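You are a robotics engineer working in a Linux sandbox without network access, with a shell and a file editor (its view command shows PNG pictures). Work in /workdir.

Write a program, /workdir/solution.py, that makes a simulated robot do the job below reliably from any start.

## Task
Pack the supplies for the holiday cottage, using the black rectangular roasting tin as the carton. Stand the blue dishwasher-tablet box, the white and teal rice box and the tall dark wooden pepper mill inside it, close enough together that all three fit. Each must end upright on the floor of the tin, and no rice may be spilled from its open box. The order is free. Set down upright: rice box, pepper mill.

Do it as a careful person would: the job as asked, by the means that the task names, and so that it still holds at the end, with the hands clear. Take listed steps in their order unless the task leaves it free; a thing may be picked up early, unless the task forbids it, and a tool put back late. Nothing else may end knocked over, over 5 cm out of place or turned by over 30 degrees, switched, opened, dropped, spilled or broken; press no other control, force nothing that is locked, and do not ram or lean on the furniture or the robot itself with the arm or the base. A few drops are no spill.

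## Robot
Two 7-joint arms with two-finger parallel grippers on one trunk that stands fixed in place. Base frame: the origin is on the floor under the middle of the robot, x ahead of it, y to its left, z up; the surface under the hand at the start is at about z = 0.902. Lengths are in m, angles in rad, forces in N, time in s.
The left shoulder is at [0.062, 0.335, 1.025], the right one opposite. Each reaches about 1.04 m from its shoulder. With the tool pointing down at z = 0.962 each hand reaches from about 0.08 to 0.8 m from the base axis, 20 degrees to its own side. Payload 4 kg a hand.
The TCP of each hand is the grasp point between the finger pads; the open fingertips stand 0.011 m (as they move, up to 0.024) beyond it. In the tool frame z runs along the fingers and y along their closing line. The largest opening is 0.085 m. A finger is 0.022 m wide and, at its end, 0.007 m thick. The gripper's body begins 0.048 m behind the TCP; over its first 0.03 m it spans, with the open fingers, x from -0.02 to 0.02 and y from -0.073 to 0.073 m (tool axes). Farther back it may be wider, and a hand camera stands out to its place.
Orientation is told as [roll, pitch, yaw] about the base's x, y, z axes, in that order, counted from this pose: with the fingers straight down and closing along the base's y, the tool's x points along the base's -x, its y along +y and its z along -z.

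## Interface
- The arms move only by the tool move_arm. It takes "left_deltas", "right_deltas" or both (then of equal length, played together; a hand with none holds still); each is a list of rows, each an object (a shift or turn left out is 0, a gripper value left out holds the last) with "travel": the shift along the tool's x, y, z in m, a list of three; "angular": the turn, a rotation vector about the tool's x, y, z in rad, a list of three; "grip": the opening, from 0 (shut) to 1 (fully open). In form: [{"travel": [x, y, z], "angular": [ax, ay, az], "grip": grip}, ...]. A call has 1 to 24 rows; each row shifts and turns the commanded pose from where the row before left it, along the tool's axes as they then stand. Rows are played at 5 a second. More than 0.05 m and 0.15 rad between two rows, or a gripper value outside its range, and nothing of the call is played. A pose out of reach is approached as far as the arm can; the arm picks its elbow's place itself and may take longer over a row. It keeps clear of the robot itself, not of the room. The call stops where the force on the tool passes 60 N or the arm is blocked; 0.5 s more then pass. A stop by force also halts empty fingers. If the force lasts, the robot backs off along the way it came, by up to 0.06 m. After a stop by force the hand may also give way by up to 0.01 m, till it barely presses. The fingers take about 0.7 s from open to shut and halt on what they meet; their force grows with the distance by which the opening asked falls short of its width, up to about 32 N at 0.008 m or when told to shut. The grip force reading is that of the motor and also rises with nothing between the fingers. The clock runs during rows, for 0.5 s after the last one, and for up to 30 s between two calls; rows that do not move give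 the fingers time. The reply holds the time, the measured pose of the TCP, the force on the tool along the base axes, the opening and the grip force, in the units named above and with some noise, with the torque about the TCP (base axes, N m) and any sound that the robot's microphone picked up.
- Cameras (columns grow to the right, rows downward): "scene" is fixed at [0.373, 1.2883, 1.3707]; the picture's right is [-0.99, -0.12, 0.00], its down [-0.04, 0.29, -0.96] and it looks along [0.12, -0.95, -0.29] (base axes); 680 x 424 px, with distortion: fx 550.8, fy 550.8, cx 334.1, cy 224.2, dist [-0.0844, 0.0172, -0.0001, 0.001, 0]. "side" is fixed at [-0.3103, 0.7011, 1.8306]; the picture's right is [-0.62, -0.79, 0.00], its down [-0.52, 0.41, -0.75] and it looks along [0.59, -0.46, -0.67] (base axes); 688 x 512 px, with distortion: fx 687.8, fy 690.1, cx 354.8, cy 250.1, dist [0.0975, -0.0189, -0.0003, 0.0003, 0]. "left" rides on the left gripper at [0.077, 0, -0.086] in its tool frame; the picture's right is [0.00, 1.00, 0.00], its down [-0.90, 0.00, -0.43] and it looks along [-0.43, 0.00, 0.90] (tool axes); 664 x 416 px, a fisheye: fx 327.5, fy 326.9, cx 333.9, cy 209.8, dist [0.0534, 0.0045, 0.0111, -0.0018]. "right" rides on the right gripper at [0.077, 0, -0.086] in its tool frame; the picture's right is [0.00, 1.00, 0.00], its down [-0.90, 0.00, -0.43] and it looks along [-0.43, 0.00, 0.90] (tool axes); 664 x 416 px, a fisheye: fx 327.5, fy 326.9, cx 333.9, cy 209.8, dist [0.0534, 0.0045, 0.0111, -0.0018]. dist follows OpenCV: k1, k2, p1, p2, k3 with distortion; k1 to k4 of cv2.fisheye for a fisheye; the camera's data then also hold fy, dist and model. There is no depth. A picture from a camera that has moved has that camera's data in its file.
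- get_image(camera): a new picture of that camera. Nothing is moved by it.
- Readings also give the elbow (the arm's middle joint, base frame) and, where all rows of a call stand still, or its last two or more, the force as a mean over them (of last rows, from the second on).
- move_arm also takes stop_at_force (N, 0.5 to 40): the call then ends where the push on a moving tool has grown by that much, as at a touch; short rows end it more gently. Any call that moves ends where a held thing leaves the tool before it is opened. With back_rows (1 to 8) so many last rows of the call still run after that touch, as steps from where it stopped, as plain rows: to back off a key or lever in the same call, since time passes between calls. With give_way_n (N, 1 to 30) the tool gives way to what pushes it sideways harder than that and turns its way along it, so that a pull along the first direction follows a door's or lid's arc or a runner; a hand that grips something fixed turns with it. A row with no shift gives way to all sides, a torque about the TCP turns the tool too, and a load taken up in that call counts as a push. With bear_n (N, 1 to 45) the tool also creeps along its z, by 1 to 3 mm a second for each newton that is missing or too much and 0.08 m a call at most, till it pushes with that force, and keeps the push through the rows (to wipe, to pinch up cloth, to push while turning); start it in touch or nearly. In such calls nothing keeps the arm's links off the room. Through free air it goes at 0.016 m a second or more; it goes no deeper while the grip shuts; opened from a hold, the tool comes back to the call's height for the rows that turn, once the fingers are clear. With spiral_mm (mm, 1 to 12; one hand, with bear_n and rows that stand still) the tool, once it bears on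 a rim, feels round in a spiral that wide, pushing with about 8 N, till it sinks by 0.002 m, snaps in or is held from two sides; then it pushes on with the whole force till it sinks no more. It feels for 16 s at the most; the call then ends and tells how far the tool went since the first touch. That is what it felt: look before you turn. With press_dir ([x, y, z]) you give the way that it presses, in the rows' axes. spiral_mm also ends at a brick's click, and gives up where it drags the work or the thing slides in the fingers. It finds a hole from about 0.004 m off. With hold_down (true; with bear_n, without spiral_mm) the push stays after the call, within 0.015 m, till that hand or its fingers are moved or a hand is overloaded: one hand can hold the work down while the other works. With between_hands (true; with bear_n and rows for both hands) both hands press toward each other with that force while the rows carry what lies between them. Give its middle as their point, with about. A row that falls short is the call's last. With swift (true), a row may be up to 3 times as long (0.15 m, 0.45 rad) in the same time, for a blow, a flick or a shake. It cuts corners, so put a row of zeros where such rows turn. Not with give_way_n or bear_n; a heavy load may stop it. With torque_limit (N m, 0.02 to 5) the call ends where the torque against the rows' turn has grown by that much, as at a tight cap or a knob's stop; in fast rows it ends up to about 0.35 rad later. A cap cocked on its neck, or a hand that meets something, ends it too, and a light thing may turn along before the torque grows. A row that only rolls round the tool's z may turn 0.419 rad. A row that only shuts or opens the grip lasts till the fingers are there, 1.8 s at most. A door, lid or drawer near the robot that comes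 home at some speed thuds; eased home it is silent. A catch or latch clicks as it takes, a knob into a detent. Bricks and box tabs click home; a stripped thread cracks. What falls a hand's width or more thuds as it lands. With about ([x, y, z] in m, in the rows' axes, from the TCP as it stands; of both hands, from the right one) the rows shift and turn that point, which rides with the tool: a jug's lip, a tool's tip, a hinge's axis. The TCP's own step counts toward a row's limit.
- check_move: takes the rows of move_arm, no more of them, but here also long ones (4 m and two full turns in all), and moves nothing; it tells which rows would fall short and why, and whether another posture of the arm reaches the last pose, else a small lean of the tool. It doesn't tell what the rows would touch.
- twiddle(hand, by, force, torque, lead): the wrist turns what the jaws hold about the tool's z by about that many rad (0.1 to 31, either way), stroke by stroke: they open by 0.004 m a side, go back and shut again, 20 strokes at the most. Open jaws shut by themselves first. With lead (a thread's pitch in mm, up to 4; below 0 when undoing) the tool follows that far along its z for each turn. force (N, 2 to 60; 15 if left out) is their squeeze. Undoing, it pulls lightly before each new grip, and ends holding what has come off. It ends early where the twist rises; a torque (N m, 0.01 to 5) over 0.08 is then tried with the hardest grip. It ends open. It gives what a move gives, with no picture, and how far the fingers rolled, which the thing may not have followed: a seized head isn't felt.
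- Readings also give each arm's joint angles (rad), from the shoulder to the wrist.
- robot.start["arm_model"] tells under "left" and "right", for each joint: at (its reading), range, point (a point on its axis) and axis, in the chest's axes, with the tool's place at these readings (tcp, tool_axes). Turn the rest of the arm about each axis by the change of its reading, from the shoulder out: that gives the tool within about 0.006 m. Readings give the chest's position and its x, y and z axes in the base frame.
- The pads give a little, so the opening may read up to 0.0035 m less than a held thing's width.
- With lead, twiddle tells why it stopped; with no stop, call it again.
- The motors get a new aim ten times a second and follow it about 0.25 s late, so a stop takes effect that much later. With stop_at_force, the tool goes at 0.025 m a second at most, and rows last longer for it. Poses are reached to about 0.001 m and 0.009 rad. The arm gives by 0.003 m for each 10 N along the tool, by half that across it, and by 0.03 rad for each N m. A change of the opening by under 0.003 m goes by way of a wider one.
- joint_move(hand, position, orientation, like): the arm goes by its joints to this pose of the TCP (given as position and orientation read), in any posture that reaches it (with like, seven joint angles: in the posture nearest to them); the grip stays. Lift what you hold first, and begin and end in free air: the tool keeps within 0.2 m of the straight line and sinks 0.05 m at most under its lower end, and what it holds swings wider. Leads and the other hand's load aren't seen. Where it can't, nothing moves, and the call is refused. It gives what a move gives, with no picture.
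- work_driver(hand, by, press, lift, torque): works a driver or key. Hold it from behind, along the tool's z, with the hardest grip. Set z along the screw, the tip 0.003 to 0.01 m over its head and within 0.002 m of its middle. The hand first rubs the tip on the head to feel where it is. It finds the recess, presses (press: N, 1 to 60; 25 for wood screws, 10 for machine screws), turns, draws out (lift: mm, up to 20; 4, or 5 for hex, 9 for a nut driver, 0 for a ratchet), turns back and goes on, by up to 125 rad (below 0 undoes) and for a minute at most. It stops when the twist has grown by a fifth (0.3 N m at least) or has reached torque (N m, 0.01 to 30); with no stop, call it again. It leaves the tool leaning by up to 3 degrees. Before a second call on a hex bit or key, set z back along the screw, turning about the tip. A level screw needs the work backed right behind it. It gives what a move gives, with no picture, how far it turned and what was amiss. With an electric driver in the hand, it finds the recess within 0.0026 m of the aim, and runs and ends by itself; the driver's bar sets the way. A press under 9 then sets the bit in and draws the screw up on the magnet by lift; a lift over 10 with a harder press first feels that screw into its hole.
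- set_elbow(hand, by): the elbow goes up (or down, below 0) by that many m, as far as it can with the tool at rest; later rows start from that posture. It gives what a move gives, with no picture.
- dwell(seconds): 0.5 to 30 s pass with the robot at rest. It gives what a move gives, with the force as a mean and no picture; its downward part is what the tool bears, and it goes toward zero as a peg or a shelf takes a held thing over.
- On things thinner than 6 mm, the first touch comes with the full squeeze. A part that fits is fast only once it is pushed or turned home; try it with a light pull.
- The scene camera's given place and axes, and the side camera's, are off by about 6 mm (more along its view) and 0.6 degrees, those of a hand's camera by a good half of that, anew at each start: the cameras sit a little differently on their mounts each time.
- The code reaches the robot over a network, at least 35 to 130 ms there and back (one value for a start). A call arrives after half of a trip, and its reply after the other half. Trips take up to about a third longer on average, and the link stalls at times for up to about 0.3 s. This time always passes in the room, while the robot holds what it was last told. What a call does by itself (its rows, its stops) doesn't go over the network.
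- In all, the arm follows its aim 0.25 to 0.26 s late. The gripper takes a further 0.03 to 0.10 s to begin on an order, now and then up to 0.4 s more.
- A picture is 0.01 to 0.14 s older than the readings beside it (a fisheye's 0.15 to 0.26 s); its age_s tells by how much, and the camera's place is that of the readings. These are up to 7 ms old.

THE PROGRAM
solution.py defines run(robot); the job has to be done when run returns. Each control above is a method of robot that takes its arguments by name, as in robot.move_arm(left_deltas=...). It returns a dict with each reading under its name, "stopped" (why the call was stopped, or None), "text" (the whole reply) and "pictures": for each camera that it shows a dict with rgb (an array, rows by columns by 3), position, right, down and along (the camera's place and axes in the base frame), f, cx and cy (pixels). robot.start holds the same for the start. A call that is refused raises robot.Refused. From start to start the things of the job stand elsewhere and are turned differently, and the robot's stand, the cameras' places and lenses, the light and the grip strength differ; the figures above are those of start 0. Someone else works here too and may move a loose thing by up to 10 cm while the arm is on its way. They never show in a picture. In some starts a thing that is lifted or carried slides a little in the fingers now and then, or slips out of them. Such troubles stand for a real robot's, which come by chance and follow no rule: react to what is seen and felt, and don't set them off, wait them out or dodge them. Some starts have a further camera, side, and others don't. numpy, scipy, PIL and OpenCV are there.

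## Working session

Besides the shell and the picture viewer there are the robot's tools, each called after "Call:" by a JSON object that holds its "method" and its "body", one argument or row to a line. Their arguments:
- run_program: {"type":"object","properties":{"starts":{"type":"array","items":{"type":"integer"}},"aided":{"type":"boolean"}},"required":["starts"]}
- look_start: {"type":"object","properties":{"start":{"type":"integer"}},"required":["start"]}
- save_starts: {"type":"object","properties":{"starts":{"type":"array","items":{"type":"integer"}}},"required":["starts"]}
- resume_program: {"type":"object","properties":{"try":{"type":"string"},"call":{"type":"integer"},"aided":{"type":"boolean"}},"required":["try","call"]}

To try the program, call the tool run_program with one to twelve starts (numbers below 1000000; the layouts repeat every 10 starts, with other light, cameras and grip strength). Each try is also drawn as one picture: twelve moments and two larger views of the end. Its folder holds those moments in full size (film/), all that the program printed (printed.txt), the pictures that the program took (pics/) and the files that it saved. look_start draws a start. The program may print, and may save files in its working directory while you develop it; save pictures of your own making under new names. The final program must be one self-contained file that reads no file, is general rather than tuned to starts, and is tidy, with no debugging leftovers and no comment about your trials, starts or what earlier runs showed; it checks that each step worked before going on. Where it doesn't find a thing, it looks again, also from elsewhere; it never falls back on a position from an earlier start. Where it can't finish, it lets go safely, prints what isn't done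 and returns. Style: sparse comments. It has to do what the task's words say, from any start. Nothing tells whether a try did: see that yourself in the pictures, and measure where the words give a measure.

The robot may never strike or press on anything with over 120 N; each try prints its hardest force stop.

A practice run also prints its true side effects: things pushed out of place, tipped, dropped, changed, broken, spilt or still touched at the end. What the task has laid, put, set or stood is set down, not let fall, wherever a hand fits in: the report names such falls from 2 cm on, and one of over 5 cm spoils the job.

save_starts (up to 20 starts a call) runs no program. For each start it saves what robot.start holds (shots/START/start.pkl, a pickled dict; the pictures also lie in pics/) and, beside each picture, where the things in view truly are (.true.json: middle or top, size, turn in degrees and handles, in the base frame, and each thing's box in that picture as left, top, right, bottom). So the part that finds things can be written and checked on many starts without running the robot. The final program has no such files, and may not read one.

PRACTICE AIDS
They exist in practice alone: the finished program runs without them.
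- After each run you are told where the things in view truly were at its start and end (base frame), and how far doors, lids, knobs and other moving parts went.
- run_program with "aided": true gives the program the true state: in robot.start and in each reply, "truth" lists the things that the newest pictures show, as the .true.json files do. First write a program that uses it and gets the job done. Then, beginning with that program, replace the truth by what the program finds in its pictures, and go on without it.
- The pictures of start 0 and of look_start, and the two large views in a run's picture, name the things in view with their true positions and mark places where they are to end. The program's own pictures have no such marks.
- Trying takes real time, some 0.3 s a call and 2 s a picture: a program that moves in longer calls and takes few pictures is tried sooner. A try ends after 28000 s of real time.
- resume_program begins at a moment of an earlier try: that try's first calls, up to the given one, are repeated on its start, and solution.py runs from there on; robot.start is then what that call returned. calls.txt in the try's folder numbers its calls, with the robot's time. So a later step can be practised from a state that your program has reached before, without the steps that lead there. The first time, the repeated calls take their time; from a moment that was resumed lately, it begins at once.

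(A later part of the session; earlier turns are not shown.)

Call:
{"method": "run_program", "body": {
  "starts": [1,2,3,4,5,6,7,8,9],
  "aided": true
}}

```text
start 1: the program ran to its end; ended at 401 s after 188 calls; force stops 0; side effects: none; picture: runs/007_start1/film.png
truly, at the start (base frame, m): dishwasher tablet box middle [0.69, -0.259, 0.992], turned -90.0 degrees; roasting tin top [0.53, 0.44, 0.908], turned 0.0 degrees; fragrant rice box middle [0.58, -0.302, 0.99], turned 168.0 degrees; pepper mill middle [0.872, 0.481, 0.981], turned -90.0 degrees; roasting tin middle [0.53, 0.44, 0.936], turned 0.0 degrees; dishwasher tablet middle [0.69, -0.212, 0.928], turned -90.0 degrees; tap spout middle [0.814, -0.11, 1.16], turned to -0.0 degrees (shut 0.0, open 40.0); dishwasher tablet middle [0.69, -0.244, 0.928], turned -90.0 degrees; dishwasher tablet middle [0.69, -0.276, 0.929], turned -90.0 degrees; tap lever middle [0.831, -0.091, 1.01], turned to 0.0 degrees (shut 0.0, open 30.0); dishwasher tablet middle [0.69, -0.308, 0.929], turned -90.0 degrees; tap heat collar middle [0.831, -0.122, 0.975], turned to 0.0 degrees (shut 0.0, open 70.0); sink plug middle [0.575, -0.03, 0.751], turned -90.0 degrees
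truly, at the end (base frame, m): dishwasher tablet box middle [0.558, 0.408, 0.995], turned 0.0 degrees; roasting tin top [0.53, 0.44, 0.908], turned 0.0 degrees; fragrant rice box middle [0.441, 0.442, 0.993], turned 91.0 degrees; pepper mill middle [0.592, 0.477, 0.985], turned -175.0 degrees; pepper mill head middle [0.592, 0.477, 1.091], turned to -0.0 degrees (shut 0.0, open 360.0); dishwasher tablet middle [0.51, 0.406, 0.932], turned 0.0 degrees; dishwasher tablet middle [0.542, 0.407, 0.932], turned 0.0 degrees; dishwasher tablet middle [0.574, 0.406, 0.932], turned 0.0 degrees; roasting tin middle [0.53, 0.44, 0.936], turned 0.0 degrees; dishwasher tablet middle [0.606, 0.406, 0.932], turned 0.0 degrees; small whisk middle [0.801, 0.382, 1.004], turned -69.0 degrees; table spoon middle [0.801, 0.393, 0.99], turned 129.0 degrees; dish rack wing middle [0.725, -0.552, 1.04], turned to -0.0 degrees (shut 72.0, open 0.0); cup shelf middle [0.728, -0.419, 0.965], turned to -0.0 degrees (shut 85.0, open 0.0); dish rack middle [0.72, -0.57, 1.049], turned -90.0 degrees; washing-up liquid cap middle [0.785, 0.565, 1.12], turned -55.0 degrees
truly, parts that move: tap spout turns from 0 (shut) to 40 (open) degrees: -0 at the start, -0 to -0 on the way, -0 at the end; tap lever turns from 0 (shut) to 30 (open) degrees: 0 at the start, 0 to 0 on the way, 0 at the end; tap heat collar turns from 0 (shut) to 70 (open) degrees: 0 at the start, 0 to 0 on the way, 0 at the end; soap dispenser pump slides from 0 (shut) to 13 (open) mm: -0 at the start, -0 to -0 on the way, -0 at the end; dish rack wing turns from 72 (shut) to 0 (open) degrees: -0 at the start, -0 to -0 on the way, -0 at the end; cup shelf turns from 85 (shut) to 0 (open) degrees: -0 at the start, -0 to -0 on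 the way, -0 at the end; pepper mill head turns from 0 (shut) to 360 (open) degrees: -0 at the start, -0 to -0 on the way, -0 at the end; spray bottle trigger turns from 0 (shut) to 20 (open) degrees: -0 at the start, -0 to -0 on the way, -0 at the end
All three stand in the tin. looks 62 t 400.9 picks 6

start 2: the program ran to its end; ended at 360 s after 163 calls; force stops 0; side effects: none; picture: runs/007_start2/film.png
truly, at the start (base frame, m): dishwasher tablet box middle [0.642, -0.328, 0.992], turned -142.0 degrees; roasting tin top [0.48, 0.39, 0.908], turned 0.0 degrees; fragrant rice box middle [0.501, -0.344, 0.99], turned -81.0 degrees; pepper mill middle [0.822, 0.431, 0.981], turned -90.0 degrees; roasting tin middle [0.48, 0.39, 0.936], turned 0.0 degrees; table spoon middle [0.751, 0.343, 0.99], turned 129.0 degrees; sink plug middle [0.525, -0.08, 0.751], turned -90.0 degrees; small whisk middle [0.751, 0.332, 1.004], turned -69.0 degrees; tap spout middle [0.764, -0.16, 1.16], turned to -0.0 degrees (shut 0.0, open 40.0); teaspoon middle [0.5, 0.535, 0.911], turned 5.0 degrees; tap lever middle [0.781, -0.141, 1.01], turned to 0.0 degrees (shut 0.0, open 30.0); soap dispenser pump middle [0.64, 0.58, 1.062], slid to -0.0 (shut 0.0, open 0.013); dishwasher tablet middle [0.629, -0.339, 0.929], turned -142.0 degrees; bowl scraper middle [0.776, 0.318, 0.997], turned -64.0 degrees; dishwasher tablet middle [0.655, -0.319, 0.929], turned -142.0 degrees; mug middle [0.47, 0.62, 0.951], turned 110.0 degrees
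truly, at the end (base frame, m): dishwasher tablet box middle [0.506, 0.359, 0.995], turned 0.0 degrees; roasting tin top [0.48, 0.39, 0.908], turned 0.0 degrees; fragrant rice box middle [0.389, 0.393, 0.993], turned -90.0 degrees; pepper mill middle [0.544, 0.428, 0.985], turned -178.0 degrees; pepper mill head middle [0.543, 0.428, 1.091], turned to -0.1 degrees (shut 0.0, open 360.0); dishwasher tablet middle [0.458, 0.36, 0.932], turned 0.0 degrees; dishwasher tablet middle [0.49, 0.359, 0.932], turned 0.0 degrees; dishwasher tablet middle [0.522, 0.359, 0.932], turned 0.0 degrees; roasting tin middle [0.48, 0.39, 0.936], turned 0.0 degrees; dishwasher tablet middle [0.458, 0.36, 0.918], turned 0.0 degrees; dishwasher tablet middle [0.554, 0.358, 0.932], turned -1.0 degrees; dishwasher tablet middle [0.49, 0.359, 0.918], turned 0.0 degrees; washing-up liquid cap middle [0.735, 0.515, 1.12], turned -55.0 degrees; small whisk middle [0.751, 0.332, 1.004], turned -69.0 degrees; tap spout middle [0.764, -0.16, 1.16], turned to -0.0 degrees (shut 0.0, open 40.0); soap dispenser pump middle [0.64, 0.58, 1.062], slid to -0.0 (shut 0.0, open 0.013)
truly, parts that move: tap spout turns from 0 (shut) to 40 (open) degrees: -0 at the start, -0 to -0 on the way, -0 at the end; tap lever turns from 0 (shut) to 30 (open) degrees: 0 at the start, 0 to 0 on the way, 0 at the end; soap dispenser pump slides from 0 (shut) to 13 (open) mm: -0 at the start, -0 to -0 on the way, -0 at the end; pepper mill head turns from 0 (shut) to 360 (open) degrees: -0 at the start, -0.1 to -0 on the way, -0.1 at the end; cup shelf turns from 85 (shut) to 0 (open) degrees: -0 at the start, -0 to -0 on the way, -0 at the end; spray bottle trigger turns from 0 (shut) to 20 (open) degrees: -0 at the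 start, -0 to -0 on the way, -0 at the end; dish rack wing turns from 72 (shut) to 0 (open) degrees: -0 at the start, -0 to -0 on the way, -0 at the end; tap heat collar turns from 0 (shut) to 70 (open) degrees: 0 at the start, 0 to 0 on the way, 0 at the end
All three stand in the tin. looks 55 t 360.2 picks 5

start 3: the program ran to its end; ended at 423 s after 190 calls; force stops 0; side effects: none; picture: runs/007_start3/film.png
truly, at the start (base frame, m): dishwasher tablet box middle [0.601, -0.28, 0.992], turned -112.0 degrees; roasting tin top [0.48, 0.39, 0.908], turned 0.0 degrees; fragrant rice box middle [0.49, -0.327, 0.99], turned -90.0 degrees; pepper mill middle [0.822, 0.431, 0.981], turned -90.0 degrees; dishwasher tablet middle [0.619, -0.236, 0.928], turned -112.0 degrees; dishwasher tablet middle [0.607, -0.266, 0.928], turned -112.0 degrees; dishwasher tablet middle [0.595, -0.296, 0.928], turned -112.0 degrees; roasting tin middle [0.48, 0.39, 0.936], turned 0.0 degrees; sink plug middle [0.525, -0.08, 0.751], turned -90.0 degrees; tap spout middle [0.764, -0.159, 1.16], turned to -0.0 degrees (shut 0.0, open 40.0); tap lever middle [0.781, -0.141, 1.01], turned to 0.0 degrees (shut 0.0, open 30.0); tap heat collar middle [0.781, -0.172, 0.975], turned to 0.0 degrees (shut 0.0, open 70.0)
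truly, at the end (base frame, m): dishwasher tablet box middle [0.601, -0.28, 0.992], turned -112.0 degrees; roasting tin top [0.48, 0.39, 0.908], turned 0.0 degrees; fragrant rice box middle [0.389, 0.392, 0.993], turned -90.0 degrees; pepper mill middle [0.822, 0.431, 0.981], turned -90.0 degrees; roasting tin middle [0.48, 0.39, 0.936], turned 0.0 degrees; dishwasher tablet middle [0.583, -0.325, 0.929], turned -112.0 degrees; washing-up liquid cap middle [0.735, 0.515, 1.12], turned -55.0 degrees; small whisk middle [0.751, 0.332, 1.004], turned -69.0 degrees; dishwasher tablet middle [0.595, -0.296, 0.928], turned -112.0 degrees; tap spout middle [0.764, -0.159, 1.16], turned to -0.0 degrees (shut 0.0, open 40.0); soap dispenser pump middle [0.64, 0.58, 1.062], slid to -0.0 (shut 0.0, open 0.013); table spoon middle [0.751, 0.343, 0.99], turned 129.0 degrees; dishwasher tablet middle [0.607, -0.266, 0.928], turned -112.0 degrees; dishwasher tablet middle [0.619, -0.236, 0.928], turned -112.0 degrees; cup shelf middle [0.679, -0.468, 0.965], turned to -0.0 degrees (shut 85.0, open 0.0); bowl scraper middle [0.776, 0.318, 0.997], turned -64.0 degrees
truly, parts that move: tap spout turns from 0 (shut) to 40 (open) degrees: -0 at the start, -0 to -0 on the way, -0 at the end; tap lever turns from 0 (shut) to 30 (open) degrees: 0 at the start, 0 to 0 on the way, 0 at the end; tap heat collar turns from 0 (shut) to 70 (open) degrees: 0 at the start, 0 to 0 on the way, 0 at the end; soap dispenser pump slides from 0 (shut) to 13 (open) mm: -0 at the start, -0 to -0 on the way, -0 at the end; cup shelf turns from 85 (shut) to 0 (open) degrees: -0 at the start, -0 to -0 on the way, -0 at the end; dish rack wing turns from 72 (shut) to 0 (open) degrees: -0 at the start, -0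 to -0 on the way, -0 at the end; spray bottle trigger turns from 0 (shut) to 20 (open) degrees: -0 at the start, -0 to -0 on the way, -0 at the end; pepper mill head turns from 0 (shut) to 360 (open) degrees: -0 at the start, -0 to -0 on the way, -0 at the end
Stopped: could not get the rice box into its place. Not packed: tablet box, pepper mill. looks 59 t 423.4 picks 10

start 4: the program ran to its end; ended at 345 s after 166 calls; force stops 0; side effects: none; picture: runs/007_start4/film.png
truly, at the start (base frame, m): dishwasher tablet box middle [0.559, -0.276, 0.992], turned 76.0 degrees; roasting tin top [0.43, 0.44, 0.908], turned 0.0 degrees; fragrant rice box middle [0.44, -0.277, 0.99], turned -90.0 degrees; pepper mill middle [0.772, 0.481, 0.981], turned -90.0 degrees; roasting tin middle [0.43, 0.44, 0.936], turned 0.0 degrees; table spoon middle [0.701, 0.393, 0.99], turned 129.0 degrees; small whisk middle [0.701, 0.382, 1.004], turned -69.0 degrees; tap spout middle [0.714, -0.11, 1.16], turned to -0.0 degrees (shut 0.0, open 40.0); bowl scraper middle [0.726, 0.368, 0.997], turned -64.0 degrees; slim spoon middle [0.747, 0.354, 1.004], turned 104.0 degrees; fork middle [0.716, 0.418, 0.984], turned -38.0 degrees; teaspoon middle [0.45, 0.585, 0.911], turned 5.0 degrees; coffee spoon middle [0.732, 0.402, 0.961], turned 115.0 degrees; fork middle [0.74, 0.365, 0.98], turned 139.0 degrees; slotted turner middle [0.761, 0.341, 1.025], turned -120.0 degrees; fork middle [0.747, 0.37, 0.98], turned 141.0 degrees
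truly, at the end (base frame, m): dishwasher tablet box middle [0.462, 0.41, 0.995], turned -180.0 degrees; roasting tin top [0.43, 0.44, 0.908], turned 0.0 degrees; fragrant rice box middle [0.339, 0.442, 0.993], turned -90.0 degrees; pepper mill middle [0.489, 0.482, 0.985], turned -173.0 degrees; pepper mill head middle [0.489, 0.482, 1.091], turned to -0.0 degrees (shut 0.0, open 360.0); small whisk middle [0.701, 0.382, 1.004], turned -69.0 degrees; table spoon middle [0.701, 0.393, 0.99], turned 129.0 degrees; dishwasher tablet middle [0.446, 0.41, 0.932], turned -180.0 degrees; dishwasher tablet middle [0.478, 0.41, 0.932], turned -180.0 degrees; dishwasher tablet middle [0.414, 0.41, 0.932], turned -180.0 degrees; dishwasher tablet middle [0.51, 0.41, 0.932], turned -180.0 degrees; roasting tin middle [0.43, 0.44, 0.936], turned 0.0 degrees; dish rack wing middle [0.626, -0.551, 1.04], turned to -0.0 degrees (shut 72.0, open 0.0); tap spout middle [0.714, -0.11, 1.16], turned to -0.0 degrees (shut 0.0, open 40.0); washing-up liquid cap middle [0.685, 0.565, 1.12], turned -55.0 degrees; cup shelf middle [0.629, -0.418, 0.965], turned to -0.0 degrees (shut 85.0, open 0.0)
truly, parts that move: tap spout turns from 0 (shut) to 40 (open) degrees: -0 at the start, -0 to -0 on the way, -0 at the end; tap lever turns from 0 (shut) to 30 (open) degrees: 0 at the start, 0 to 0 on the way, 0 at the end; soap dispenser pump slides from 0 (shut) to 13 (open) mm: -0 at the start, -0 to -0 on the way, -0 at the end; pepper mill head turns from 0 (shut) to 360 (open) degrees: -0 at the start, -0 to -0 on the way, -0 at the end; dish rack wing turns from 72 (shut) to 0 (open) degrees: -0 at the start, -0 to -0 on the way, -0 at the end; cup shelf turns from 85 (shut) to 0 (open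) degrees: -0 at the start, -0 to -0 on the way, -0 at the end; spray bottle trigger turns from 0 (shut) to 20 (open) degrees: -0 at the start, -0 to -0 on the way, -0 at the end; tap heat collar turns from 0 (shut) to 70 (open) degrees: 0 at the start, 0 to 0 on the way, 0 at the end
All three stand in the tin. looks 55 t 345.4 picks 5

start 5: the program ran to its end; ended at 349 s after 163 calls; force stops 0; side effects: none; picture: runs/007_start5/film.png
truly, at the start (base frame, m): dishwasher tablet box middle [0.56, -0.233, 0.991], turned -13.0 degrees; roasting tin top [0.43, 0.39, 0.908], turned 0.0 degrees; fragrant rice box middle [0.506, -0.355, 0.99], turned 1.0 degrees; pepper mill middle [0.772, 0.431, 0.981], turned -90.0 degrees; soap dispenser pump middle [0.59, 0.58, 1.062], slid to -0.0 (shut 0.0, open 0.013); roasting tin middle [0.43, 0.39, 0.936], turned 0.0 degrees; washing-up liquid cap middle [0.685, 0.515, 1.12], turned -55.0 degrees; teaspoon middle [0.45, 0.535, 0.911], turned 5.0 degrees; mug middle [0.42, 0.62, 0.951], turned 110.0 degrees; soap dispenser middle [0.59, 0.57, 0.972], turned -90.0 degrees; washing-up liquid middle [0.685, 0.515, 1.015], turned -55.0 degrees; table spoon middle [0.701, 0.343, 0.99], turned 129.0 degrees; small whisk middle [0.701, 0.332, 1.004], turned -69.0 degrees; fork middle [0.716, 0.368, 0.984], turned -38.0 degrees; pepper mill head middle [0.772, 0.431, 1.087], turned to -0.0 degrees (shut 0.0, open 360.0); bowl scraper middle [0.726, 0.318, 0.997], turned -64.0 degrees
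truly, at the end (base frame, m): dishwasher tablet box middle [0.458, 0.361, 0.995], turned 0.0 degrees; roasting tin top [0.43, 0.39, 0.908], turned 0.0 degrees; fragrant rice box middle [0.341, 0.393, 0.993], turned 90.0 degrees; pepper mill middle [0.49, 0.438, 0.985], turned -173.0 degrees; pepper mill head middle [0.49, 0.438, 1.091], turned to -0.0 degrees (shut 0.0, open 360.0); tap spout middle [0.714, -0.16, 1.16], turned to -0.0 degrees (shut 0.0, open 40.0); small whisk middle [0.701, 0.332, 1.004], turned -69.0 degrees; washing-up liquid cap middle [0.685, 0.515, 1.12], turned -55.0 degrees; dishwasher tablet middle [0.442, 0.361, 0.932], turned 0.0 degrees; dishwasher tablet middle [0.474, 0.361, 0.932], turned 0.0 degrees; dishwasher tablet middle [0.41, 0.361, 0.932], turned 0.0 degrees; table spoon middle [0.701, 0.343, 0.99], turned 129.0 degrees; dishwasher tablet middle [0.506, 0.361, 0.932], turned 0.0 degrees; roasting tin middle [0.43, 0.39, 0.936], turned 0.0 degrees; soap dispenser pump middle [0.59, 0.58, 1.062], slid to -0.0 (shut 0.0, open 0.013); bowl scraper middle [0.726, 0.318, 0.997], turned -64.0 degrees
truly, parts that move: soap dispenser pump slides from 0 (shut) to 13 (open) mm: -0 at the start, -0 to -0 on the way, -0 at the end; pepper mill head turns from 0 (shut) to 360 (open) degrees: -0 at the start, -0 to -0 on the way, -0 at the end; tap spout turns from 0 (shut) to 40 (open) degrees: -0 at the start, -0 to -0 on the way, -0 at the end; cup shelf turns from 85 (shut) to 0 (open) degrees: -0 at the start, -0 to -0 on the way, -0 at the end; spray bottle trigger turns from 0 (shut) to 20 (open) degrees: -0 at the start, -0 to -0 on the way, -0 at the end; tap lever turns from 0 (shut) to 30 (open) degrees: 0 at the start, 0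 to 0 on the way, 0 at the end; dish rack wing turns from 72 (shut) to 0 (open) degrees: -0 at the start, -0 to -0 on the way, -0 at the end; tap heat collar turns from 0 (shut) to 70 (open) degrees: 0 at the start, 0 to 0 on the way, 0 at the end
All three stand in the tin. looks 55 t 348.9 picks 5

start 6: the program ran to its end; ended at 374 s after 169 calls; force stops 0; side effects: none; picture: runs/007_start6/film.png
truly, at the start (base frame, m): dishwasher tablet box middle [0.529, -0.242, 0.992], turned -98.0 degrees; roasting tin top [0.43, 0.44, 0.908], turned 0.0 degrees; fragrant rice box middle [0.44, -0.277, 0.99], turned -90.0 degrees; pepper mill middle [0.772, 0.481, 0.981], turned -90.0 degrees; tap spout middle [0.714, -0.109, 1.16], turned to -0.0 degrees (shut 0.0, open 40.0); dishwasher tablet middle [0.535, -0.195, 0.928], turned -98.0 degrees; dishwasher tablet middle [0.535, -0.195, 0.914], turned -98.0 degrees; roasting tin middle [0.43, 0.44, 0.936], turned 0.0 degrees; tap lever middle [0.731, -0.091, 1.01], turned to 0.0 degrees (shut 0.0, open 30.0); dishwasher tablet middle [0.531, -0.227, 0.928], turned -98.0 degrees; dishwasher tablet middle [0.531, -0.227, 0.914], turned -98.0 degrees; dishwasher tablet middle [0.527, -0.259, 0.928], turned -98.0 degrees; tap heat collar middle [0.731, -0.122, 0.975], turned to 0.0 degrees (shut 0.0, open 70.0); table spoon middle [0.701, 0.393, 0.99], turned 129.0 degrees; small whisk middle [0.701, 0.382, 1.004], turned -69.0 degrees; sink plug middle [0.475, -0.03, 0.751], turned -90.0 degrees
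truly, at the end (base frame, m): dishwasher tablet box middle [0.459, 0.409, 0.995], turned 0.0 degrees; roasting tin top [0.43, 0.44, 0.908], turned 0.0 degrees; fragrant rice box middle [0.34, 0.441, 0.993], turned -90.0 degrees; pepper mill middle [0.493, 0.479, 0.985], turned -173.0 degrees; pepper mill head middle [0.493, 0.479, 1.091], turned to 0.0 degrees (shut 0.0, open 360.0); small whisk middle [0.701, 0.382, 1.004], turned -69.0 degrees; table spoon middle [0.701, 0.393, 0.99], turned 129.0 degrees; dishwasher tablet middle [0.443, 0.408, 0.932], turned 0.0 degrees; dishwasher tablet middle [0.475, 0.408, 0.932], turned 0.0 degrees; dishwasher tablet middle [0.411, 0.408, 0.932], turned 0.0 degrees; dishwasher tablet middle [0.507, 0.408, 0.932], turned 0.0 degrees; dishwasher tablet middle [0.443, 0.408, 0.918], turned 0.0 degrees; roasting tin middle [0.43, 0.44, 0.936], turned 0.0 degrees; tap spout middle [0.714, -0.109, 1.16], turned to -0.0 degrees (shut 0.0, open 40.0); dishwasher tablet middle [0.411, 0.408, 0.918], turned 0.0 degrees; washing-up liquid cap middle [0.685, 0.565, 1.12], turned -55.0 degrees
truly, parts that move: tap spout turns from 0 (shut) to 40 (open) degrees: -0 at the start, -0 to -0 on the way, -0 at the end; tap lever turns from 0 (shut) to 30 (open) degrees: 0 at the start, 0 to 0 on the way, 0 at the end; tap heat collar turns from 0 (shut) to 70 (open) degrees: 0 at the start, 0 to 0 on the way, 0 at the end; dish rack wing turns from 72 (shut) to 0 (open) degrees: -0 at the start, -0 to -0 on the way, -0 at the end; cup shelf turns from 85 (shut) to 0 (open) degrees: -0 at the start, -0 to -0 on the way, -0 at the end; soap dispenser pump slides from 0 (shut) to 13 (open) mm: -0 at the start, -0 to -0 on the way, -0 at the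 end; pepper mill head turns from 0 (shut) to 360 (open) degrees: -0 at the start, -0 to -0 on the way, 0 at the end; spray bottle trigger turns from 0 (shut) to 20 (open) degrees: -0 at the start, -0 to -0 on the way, -0 at the end
All three stand in the tin. looks 58 t 373.8 picks 5

start 7: the program ran to its end; ended at 701 s after 324 calls; force stops 0; side effects: none; picture: runs/007_start7/film.png
truly, at the start (base frame, m): dishwasher tablet box middle [0.647, -0.3, 0.992], turned 0.0 degrees; roasting tin top [0.444, 0.413, 0.908], turned 9.0 degrees; fragrant rice box middle [0.49, -0.277, 0.99], turned -90.0 degrees; pepper mill middle [0.822, 0.481, 0.981], turned -90.0 degrees; roasting tin middle [0.444, 0.413, 0.936], turned 9.0 degrees; teaspoon middle [0.5, 0.585, 0.911], turned 5.0 degrees; table spoon middle [0.751, 0.393, 0.99], turned 129.0 degrees; mug middle [0.47, 0.67, 0.951], turned 110.0 degrees; soap dispenser pump middle [0.64, 0.63, 1.062], slid to -0.0 (shut 0.0, open 0.013); small whisk middle [0.751, 0.382, 1.004], turned -69.0 degrees; washing-up liquid cap middle [0.735, 0.565, 1.12], turned -55.0 degrees; sink plug middle [0.525, -0.03, 0.751], turned -90.0 degrees; tap spout middle [0.764, -0.11, 1.16], turned to -0.0 degrees (shut 0.0, open 40.0); soap dispenser middle [0.64, 0.62, 0.972], turned -90.0 degrees; bowl scraper middle [0.776, 0.368, 0.997], turned -64.0 degrees; fork middle [0.766, 0.418, 0.984], turned -38.0 degrees
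truly, at the end (base frame, m): dishwasher tablet box middle [0.479, 0.388, 0.995], turned -171.0 degrees; roasting tin top [0.444, 0.413, 0.908], turned 9.0 degrees; fragrant rice box middle [0.352, 0.4, 0.993], turned -81.0 degrees; pepper mill middle [0.519, 0.465, 0.985], turned -163.0 degrees; pepper mill head middle [0.519, 0.465, 1.091], turned to 0.8 degrees (shut 0.0, open 360.0); dishwasher tablet middle [0.527, 0.396, 0.932], turned -171.0 degrees; roasting tin middle [0.444, 0.413, 0.936], turned 9.0 degrees; small whisk middle [0.751, 0.382, 1.004], turned -69.0 degrees; table spoon middle [0.751, 0.393, 0.99], turned 129.0 degrees; cup shelf middle [0.664, -0.429, 0.965], turned to 0.1 degrees (shut 85.0, open 0.0); dish rack wing middle [0.668, -0.562, 1.04], turned to -0.0 degrees (shut 72.0, open 0.0); washing-up liquid cap middle [0.735, 0.565, 1.12], turned -55.0 degrees; tap spout middle [0.764, -0.11, 1.16], turned to -0.0 degrees (shut 0.0, open 40.0); dish rack middle [0.665, -0.58, 1.049], turned -87.0 degrees; soap dispenser pump middle [0.64, 0.63, 1.062], slid to -0.0 (shut 0.0, open 0.013); bowl scraper middle [0.776, 0.368, 0.997], turned -64.0 degrees
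truly, parts that move: soap dispenser pump slides from 0 (shut) to 13 (open) mm: -0 at the start, -0 to -0 on the way, -0 at the end; tap spout turns from 0 (shut) to 40 (open) degrees: -0 at the start, -0 to -0 on the way, -0 at the end; tap lever turns from 0 (shut) to 30 (open) degrees: 0 at the start, 0 to 0 on the way, 0 at the end; pepper mill head turns from 0 (shut) to 360 (open) degrees: -0 at the start, -0 to 0.8 on the way, 0.8 at the end; dish rack wing turns from 72 (shut) to 0 (open) degrees: -0 at the start, -0 to -0 on the way, -0 at the end; cup shelf turns from 85 (shut) to 0 (open) degrees: -0 at the start, -0 to 0.1 on the way, 0.1 at the end; spray bottle trigger turns from 0 (shut) to 20 (open) degrees: -0 at the start, -0 to -0 on the way, -0 at the end; tap heat collar turns from 0 (shut) to 70 (open) degrees: 0 at the start, 0 to 0 on the way, 0 at the end
Stopped: could not get the rice box into its place. Not packed: rice box, tablet box. looks 96 t 701.2 picks 17

start 8: the program ran to its end; ended at 425 s after 203 calls; force stops 0; side effects: none; picture: runs/007_start8/film.png
truly, at the start (base frame, m): dishwasher tablet box middle [0.609, -0.252, 0.991], turned -13.0 degrees; roasting tin top [0.48, 0.39, 0.908], turned 0.0 degrees; fragrant rice box middle [0.49, -0.327, 0.99], turned -90.0 degrees; pepper mill middle [0.822, 0.431, 0.981], turned -90.0 degrees; tap spout middle [0.764, -0.16, 1.16], turned to -0.0 degrees (shut 0.0, open 40.0); tap lever middle [0.781, -0.141, 1.01], turned to 0.0 degrees (shut 0.0, open 30.0); roasting tin middle [0.48, 0.39, 0.936], turned 0.0 degrees; tap heat collar middle [0.781, -0.172, 0.975], turned to 0.0 degrees (shut 0.0, open 70.0); sink plug middle [0.525, -0.08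, 0.751], turned -90.0 degrees
truly, at the end (base frame, m): dishwasher tablet box middle [0.508, 0.36, 0.995], turned 0.0 degrees; roasting tin top [0.48, 0.39, 0.908], turned 0.0 degrees; fragrant rice box middle [0.391, 0.393, 0.993], turned -90.0 degrees; pepper mill middle [0.544, 0.43, 0.985], turned -171.0 degrees; pepper mill head middle [0.544, 0.43, 1.091], turned to 0.0 degrees (shut 0.0, open 360.0); dishwasher tablet middle [0.46, 0.36, 0.932], turned 0.0 degrees; dishwasher tablet middle [0.492, 0.36, 0.932], turned 0.0 degrees; dishwasher tablet middle [0.525, 0.36, 0.932], turned 0.0 degrees; roasting tin middle [0.48, 0.39, 0.936], turned 0.0 degrees; dishwasher tablet middle [0.556, 0.36, 0.932], turned 0.0 degrees; washing-up liquid cap middle [0.735, 0.515, 1.12], turned -55.0 degrees; small whisk middle [0.751, 0.332, 1.004], turned -69.0 degrees; tap spout middle [0.764, -0.16, 1.16], turned to -0.0 degrees (shut 0.0, open 40.0); soap dispenser pump middle [0.64, 0.58, 1.062], slid to -0.0 (shut 0.0, open 0.013); table spoon middle [0.751, 0.343, 0.99], turned 129.0 degrees; cup shelf middle [0.679, -0.468, 0.965], turned to -0.0 degrees (shut 85.0, open 0.0)
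truly, parts that move: tap spout turns from 0 (shut) to 40 (open) degrees: -0 at the start, -0 to -0 on the way, -0 at the end; tap lever turns from 0 (shut) to 30 (open) degrees: 0 at the start, 0 to 0 on the way, 0 at the end; tap heat collar turns from 0 (shut) to 70 (open) degrees: 0 at the start, 0 to 0 on the way, 0 at the end; soap dispenser pump slides from 0 (shut) to 13 (open) mm: -0 at the start, -0 to -0 on the way, -0 at the end; cup shelf turns from 85 (shut) to 0 (open) degrees: -0 at the start, -0 to -0 on the way, -0 at the end; dish rack wing turns from 72 (shut) to 0 (open) degrees: -0 at the start, -0 to -0 on the way, -0 at the end; pepper mill head turns from 0 (shut) to 360 (open) degrees: -0 at the start, -0 to -0 on the way, 0 at the end; spray bottle trigger turns from 0 (shut) to 20 (open) degrees: -0 at the start, -0 to -0 on the way, -0 at the end
All three stand in the tin. looks 67 t 424.8 picks 7

start 9: the program ran to its end; ended at 389 s after 185 calls; force stops 0; side effects: none; picture: runs/007_start9/film.png
truly, at the start (base frame, m): dishwasher tablet box middle [0.699, -0.339, 0.992], turned 153.0 degrees; roasting tin top [0.53, 0.39, 0.908], turned 0.0 degrees; fragrant rice box middle [0.54, -0.327, 0.99], turned -90.0 degrees; pepper mill middle [0.872, 0.431, 0.981], turned -90.0 degrees; roasting tin middle [0.53, 0.39, 0.936], turned 0.0 degrees; mug middle [0.52, 0.62, 0.951], turned 110.0 degrees; teaspoon middle [0.55, 0.535, 0.911], turned 5.0 degrees; soap dispenser pump middle [0.69, 0.58, 1.062], slid to -0.0 (shut 0.0, open 0.013); table spoon middle [0.801, 0.343, 0.99], turned 129.0 degrees; washing-up liquid cap middle [0.785, 0.515, 1.12], turned -55.0 degrees; soap dispenser middle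 [0.69, 0.57, 0.972], turned -90.0 degrees; small whisk middle [0.801, 0.332, 1.004], turned -69.0 degrees; sink plug middle [0.575, -0.08, 0.751], turned -90.0 degrees; washing-up liquid middle [0.785, 0.515, 1.015], turned -55.0 degrees
truly, at the end (base frame, m): dishwasher tablet box middle [0.563, 0.359, 0.995], turned 180.0 degrees; roasting tin top [0.53, 0.39, 0.908], turned 0.0 degrees; fragrant rice box middle [0.441, 0.391, 0.993], turned -90.0 degrees; pepper mill middle [0.592, 0.429, 0.985], turned 180.0 degrees; pepper mill head middle [0.592, 0.429, 1.091], turned to -0.8 degrees (shut 0.0, open 360.0); dishwasher tablet middle [0.515, 0.358, 0.932], turned 180.0 degrees; dishwasher tablet middle [0.547, 0.359, 0.932], turned 180.0 degrees; roasting tin middle [0.53, 0.39, 0.936], turned 0.0 degrees; dishwasher tablet middle [0.579, 0.358, 0.932], turned 180.0 degrees; dishwasher tablet middle [0.611, 0.359, 0.932], turned 180.0 degrees; soap dispenser pump middle [0.69, 0.58, 1.062], slid to -0.0 (shut 0.0, open 0.013); washing-up liquid cap middle [0.785, 0.515, 1.12], turned -55.0 degrees; small whisk middle [0.801, 0.332, 1.004], turned -69.0 degrees; tap spout middle [0.814, -0.16, 1.16], turned to -0.0 degrees (shut 0.0, open 40.0); table spoon middle [0.801, 0.343, 0.99], turned 129.0 degrees; cup shelf middle [0.719, -0.476, 0.965], turned to 0.1 degrees (shut 85.0, open 0.0)
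truly, parts that move: soap dispenser pump slides from 0 (shut) to 13 (open) mm: -0 at the start, -0 to -0 on the way, -0 at the end; tap spout turns from 0 (shut) to 40 (open) degrees: -0 at the start, -0 to -0 on the way, -0 at the end; cup shelf turns from 85 (shut) to 0 (open) degrees: -0 at the start, -0 to 0.1 on the way, 0.1 at the end; dish rack wing turns from 72 (shut) to 0 (open) degrees: -0 at the start, -0 to -0 on the way, -0 at the end; spray bottle trigger turns from 0 (shut) to 20 (open) degrees: -0 at the start, -0 to -0 on the way, -0 at the end; pepper mill head turns from 0 (shut) to 360 (open) degrees: -0 at the start, -0.8 to -0 on the way, -0.8 at the end; tap lever turns from 0 (shut) to 30 (open) degrees: 0 at the start, 0 to 0 on the way, 0 at the end; tap heat collar turns from 0 (shut) to 70 (open) degrees: 0 at the start, 0 to 0 on the way, 0 at the end
All three stand in the tin. looks 62 t 389.2 picks 6
```

```bash
cd /workdir; cat > tr.sh <<'E'
#!/bin/bash
# tr.sh run from to
awk -v a=${2:-0} -v b=${3:-9999} '$1+0>=a && $1+0<=b' runs/$1/dev.txt | grep -v -E "update|packed \(|locate|-> enter|STOP.*as much as was asked" | sed 's/ -\?0\.000 -\?0\.000\]/]/g; s/  */ /g; s/0\.\([0-9][0-9][0-9]\)/.\1/g' | cut -c1-170
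E
chmod +x tr.sh; ./tr.sh 007_start3 145 215
```

```text
 149.2 go right [.492 -.360 1.113 1.566 -.200 .000] 5 off m4.6 F[0.4, -0.2, 1.0] o.0627 g0.0
 149.2 look #20
 149.2 fit rice box 0.97 [.491 -.324 1.078 1.570] ERR u-2.8 v-0.1 z1.3 a-0.0 tilt1
 151.3 go right [.491 -.359 1.102 1.570 -.200 .000] off m5.0 F[-0.1, 0.0, 0.1] o.0627 g0.0
 155.5 go right [.491 -.359 1.046 1.570 -.200 .000] 3 off m5.6 F[0.3, 0.2, 0.0] o.0627 g0.1
 156.9 grip .0425 -> o.0471 g15.5 F[-0.1, -0.2, -0.5]
 156.9 look #21
 156.9 fit rice box 0.00 [.491 -.325 1.078 1.573 .008 -.000] ERR u-1.6 v-0.5 z1.3 a0.1 tilt1
 158.5 grip .0620 -> o.0617 g0.0 F[-1.0, -0.6, -0.4]
 158.5 -> pick False
 161.2 go right [.491 -.360 1.270 1.578 -.185 -.100] off m0.5 F[0.3, -1.0, -1.1] o.0617 g0.0
 165.2 go right [.449 -.325 1.270 .022 -.445 .000] off m5.7 F[-0.5, 0.0, -0.4] o.085 g0.1
 165.2 look #22
 165.2 fit rice box 1.00 [.492 -.325 1.078 1.568] ERR u-2.2 v1.2 z0.9 a-0.2 tilt1
 167.0 go right [.451 -.326 1.270 .021 -.445 .000] off m5.7 F[0.9, -0.8, 0.8] o.085 g0.0
 167.0 look #23
 167.0 fit rice box 1.00 [.492 -.325 1.078 1.570] ERR u-2.2 v1.1 z1.4 a-0.0 tilt1
 167.0 fit tablet box 1.00 [.601 -.280 1.079 1.194] ERR u-0.6 v0.3 z-2.2 a0.4 tilt1
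 167.0 to_ledge (rice box) 
 167.0 box_grasp rice box (.378, [.492 -.325 1.078 1.570], [-.035 .000 -.032 .000 -.200 .000], .062)
 167.0 pick (rice box, [.492 -.325 1.078 1.570], [-.035 .000 -.032 .000 -.200 .000], .062) 
 171.3 go right [.492 -.360 1.270 1.570 -.194 -.100] off m0.5 F[0.5, 0.3, -0.1] o.085 g0.0
 179.7 go right [.492 -.360 1.113 1.570 -.200 -.000] 5 off m4.6 F[-0.5, -0.5, -0.2] o.0623 g0.0
 179.7 look #24
 179.7 fit rice box 0.99 [.491 -.325 1.078 1.571] ERR u-2.4 v0.1 z1.2 a0.0 tilt1
 181.8 go right [.491 -.360 1.102 1.571 -.200 .000] off m5.0 F[0.4, 0.4, 0.3] o.0623 g0.1
 186.0 go right [.491 -.360 1.046 1.571 -.200 .000] 3 off m5.6 F[-0.4, -0.1, 1.0] o.0623 g0.0
 187.4 grip .0425 -> o.0473 g15.5 F[-0.6, 0.0, 0.4]
 187.4 look #25
 187.4 fit rice box 0.00 [.491 -.326 1.078 1.570 .010 .002] ERR u-1.1 v-0.2 z1.3 a-0.1 tilt1
 189.2 grip .0620 -> o.0616 g0.1 F[0.4, 0.4, -0.8]
 189.2 -> pick False
 191.8 go right [.491 -.360 1.270 1.573 -.198 -.098] off m0.5 F[-0.5, 0.5, 0.9] o.0616 g0.1
 195.8 go right [.450 -.326 1.270 .021 -.445 .000] off [-.584 -.080 -2.200 .129 2 2] m5.7 F[-0.1, 0.4, -0.1] o.0853 g0.0
 195.8 look #26
 195.8 fit rice box 1.00 [.492 -.325 1.078 1.568] ERR u-2.2 v1.0 z1.5 a-0.1 tilt1
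 197.6 go right [.450 -.326 1.270 .021 -.445 .000] off m5.7 F[0.0, -0.9, 0.5] o.0853 g0.0
 197.6 look #27
 197.6 fit rice box 1.00 [.492 -.325 1.079 1.568] ERR u-2.0 v1.0 z1.6 a-0.2 tilt1
 197.6 fit tablet box 0.97 [.602 -.280 1.080 1.193] ERR u-0.6 v0.3 z-2.0 a0.4 tilt1
 197.6 to_ledge (rice box) 
 197.6 box_grasp rice box (.378, [.492 -.325 1.079 1.568], [-.035 .000 -.032 .000 -.200 .000], .062)
 197.6 pick (rice box, [.492 -.325 1.079 1.568], [-.035 .000 -.032 .000 -.200 .000], .062) 
 201.9 go right [.492 -.360 1.270 1.568 -.194 -.100] off m0.5 F[0.1, 0.1, -0.7] o.0853 g0.0
 210.4 go right [.492 -.360 1.114 1.568 -.200 .000] 5 off m4.6 F[-1.0, -0.4, -0.8] o.0627 g0.1
 210.4 look #28
 210.4 fit rice box 0.93 [.491 -.325 1.079 1.571] ERR u-2.5 v0.1 z1.5 a-0.0 tilt1
 212.4 go right [.491 -.360 1.103 1.571 -.200 .000] off m5.0 F[0.4, 0.2, 0.2] o.0627 g0.0
```

```bash
cd /workdir; ./tr.sh 007_start7 0 9999 | grep -v -E " go |look #" | sed -n '1,400p' | grep -E "pick|GONE|pack|lower|let_go|grip|STOP|calib|ledge" | cut -c1-120 | head -90
```

```text
 34.1 calibrate True [1.219 1.251 1.600 -.210 -1.069 -1.690]
 62.6 calibrate True [-3.448 -1.143 2.851 -6.422 -4.895 3.222]
 62.6 find_ledge [.397 -.020 .911 .000]
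 62.6 pack (rice box) 
 75.7 to_ledge (rice box) 
 75.7 pick (rice box, [.491 -.274 1.073 1.570], [.000 .000 -.032 .000 -.200 .000], .062) 
 96.2 grip .0425 -> o.0483 g13.6 F[0.2, -1.1, 0.1]
 96.2 -> pick True
 105.7 lower ([.397 -.020 1.083 1.571]) 
 108.5 STOP stopped in row 11 (right hand): the force on the tool changed by as mu []
 108.5 -> lower -.001
 109.9 grip .0580 -> o.0581 g0.1 F[-1.0, 0.9, -0.2]
 122.6 -> packed False
 126.2 pick (rice box, [.396 -.022 1.084 4.700], [.000 .000 -.032 .000 -.200 .000], .062) 
 144.8 grip .0425 -> o.0471 g13.5 F[1.3, 0.9, 0.2]
 144.8 -> pick True
 158.9 lower ([.354 .402 1.079 -1.411]) 
 165.4 STOP stopped in row 8 (left hand): the force on the tool changed by as much []
 165.4 -> lower .003
 166.8 grip .0580 -> o.0581 g0.1 F[-0.3, -0.7, 0.1]
 175.7 -> packed True
 175.7 pack (tablet box) 
 180.2 to_ledge (tablet box) 
 180.2 pick (tablet box, [.649 -.299 1.078 .005], [.000 .000 -.032 .000 -.200 .000], .085) 
 198.5 grip .0650 -> o.0719 g21.8 F[-0.1, -0.8, 2.7]
 198.5 -> pick True
 210.3 lower ([.397 -.020 1.088 1.571]) 
 213.5 STOP stopped in row 12 (right hand): the force on the tool changed by as mu []
 213.5 -> lower -.000
 214.9 grip .0810 -> o.0815 g0.1 F[0.3, 0.2, 0.7]
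 227.6 -> packed False
 231.1 pick (tablet box, [.398 -.017 1.089 4.714], [.000 .000 -.032 .000 -.200 .000], .085) 
 249.7 grip .0650 -> o.0712 g13.7 F[-0.3, -0.6, 1.7]
 249.7 -> pick True
 266.0 lower ([.477 .388 1.084 .159]) 
 272.9 STOP stopped in row 9 (left hand): the force on the tool changed by as much []
 272.9 -> lower .002
 274.2 grip .0810 -> o.0814 g0.0 F[0.2, -0.4, -0.2]
 280.9 -> packed True
 280.9 pack (pepper mill) 
 282.7 -> packed False
 286.1 pick (pepper mill, [.821 .481 1.122 .000], [.000 .000 -.045 .000 -.750 .000], .062) 
 302.6 grip .0350 -> o.0447 g19.3 F[-0.7, 0.0, -0.1]
 302.6 -> pick True
 304.4 let_go () 
 304.4 lower ([.821 .481 1.121 -.006]) 
 306.0 STOP stopped in row 3 (left hand): the force on the tool changed by as much []
 306.0 -> lower -.000
 307.3 grip .0550 -> o.0553 g0.0 F[0.1, -0.4, 0.8]
 317.1 -> packed False
 320.5 pick (pepper mill, [.820 .483 1.121 .000], [.000 .000 -.045 .000 -.750 .000], .062) 
 337.0 grip .0350 -> o.0448 g18.9 F[0.0, -0.1, 0.2]
 337.0 -> pick True
 350.6 lower ([.501 .464 1.125 -1.290]) 
 360.3 STOP stopped in row 9 (left hand): the force on the tool changed by as much []
 360.3 -> lower .004
 361.7 grip .0550 -> o.0546 g0.2 F[-0.2, 0.1, -0.4]
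 374.8 -> packed False
 374.8 pick (pepper mill, [.500 .457 1.130 -1.288], [.000 .000 -.045 .000 -.600 .000], .062) 
 394.9 grip .0350 -> o.0448 g18.9 F[-0.5, 0.2, -0.3]
 394.9 -> pick True
 399.0 let_go () 
 399.0 lower ([.520 .467 1.130 -1.283]) 
 402.1 STOP stopped in row 10 (left hand): the force on the tool changed by as muc []
 402.1 -> lower -.000
 403.4 grip .0550 -> o.0556 g0.1 F[0.8, -0.2, -0.3]
 411.9 -> packed True
 411.9 -> packed False
 411.9 pack (rice box) 
 413.9 -> packed False
 413.9 pick (rice box, [.353 .401 1.074 -1.411], [-.035 .000 -.032 .000 -.200 .000], .062) 
 434.4 grip .0425 -> o.0469 g13.5 F[-0.3, 0.2, -0.5]
 435.8 grip .0620 -> o.062 g0.1 F[0.0, 0.5, 0.1]
 435.8 -> pick False
 442.4 -> packed False
 442.4 pick (rice box, [.353 .401 1.077 -1.411], [-.035 .000 -.032 .000 -.200 .000], .062) 
 462.5 grip .0425 -> o.0472 g13.2 F[0.0, -0.7, 0.5]
 463.9 grip .0620 -> o.0618 g0.1 F[-0.2, 0.5, -0.2]
 463.9 -> pick False
 470.4 -> packed False
 470.4 pick (rice box, [.353 .401 1.077 -1.411], [-.035 .000 -.032 .000 -.200 .000], .062) 
 490.5 grip .0425 -> o.0471 g12.8 F[0.8, -0.8, -0.1]
 491.7 grip .0395 -> o.0471 g21.5 F[0.2, -0.1, -0.2]
 493.1 grip .0620 -> o.0625 g0.1 F[0.1, -0.2, -0.3]
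 493.1 -> pick False
 499.7 -> packed False
 499.7 pick (rice box, [.353 .401 1.077 -1.408], [-.035 .000 -.032 .000 -.200 .000], .062) 
 519.9 grip .0425 -> o.0472 g12.6 F[0.4, -0.2, -0.3]
 521.0 grip .0395 -> o.0472 g21.5 F[0.2, 0.2, 2.6]
 522.5 grip .0620 -> o.0625 g0.0 F[-0.3, 0.2, 0.7]
```

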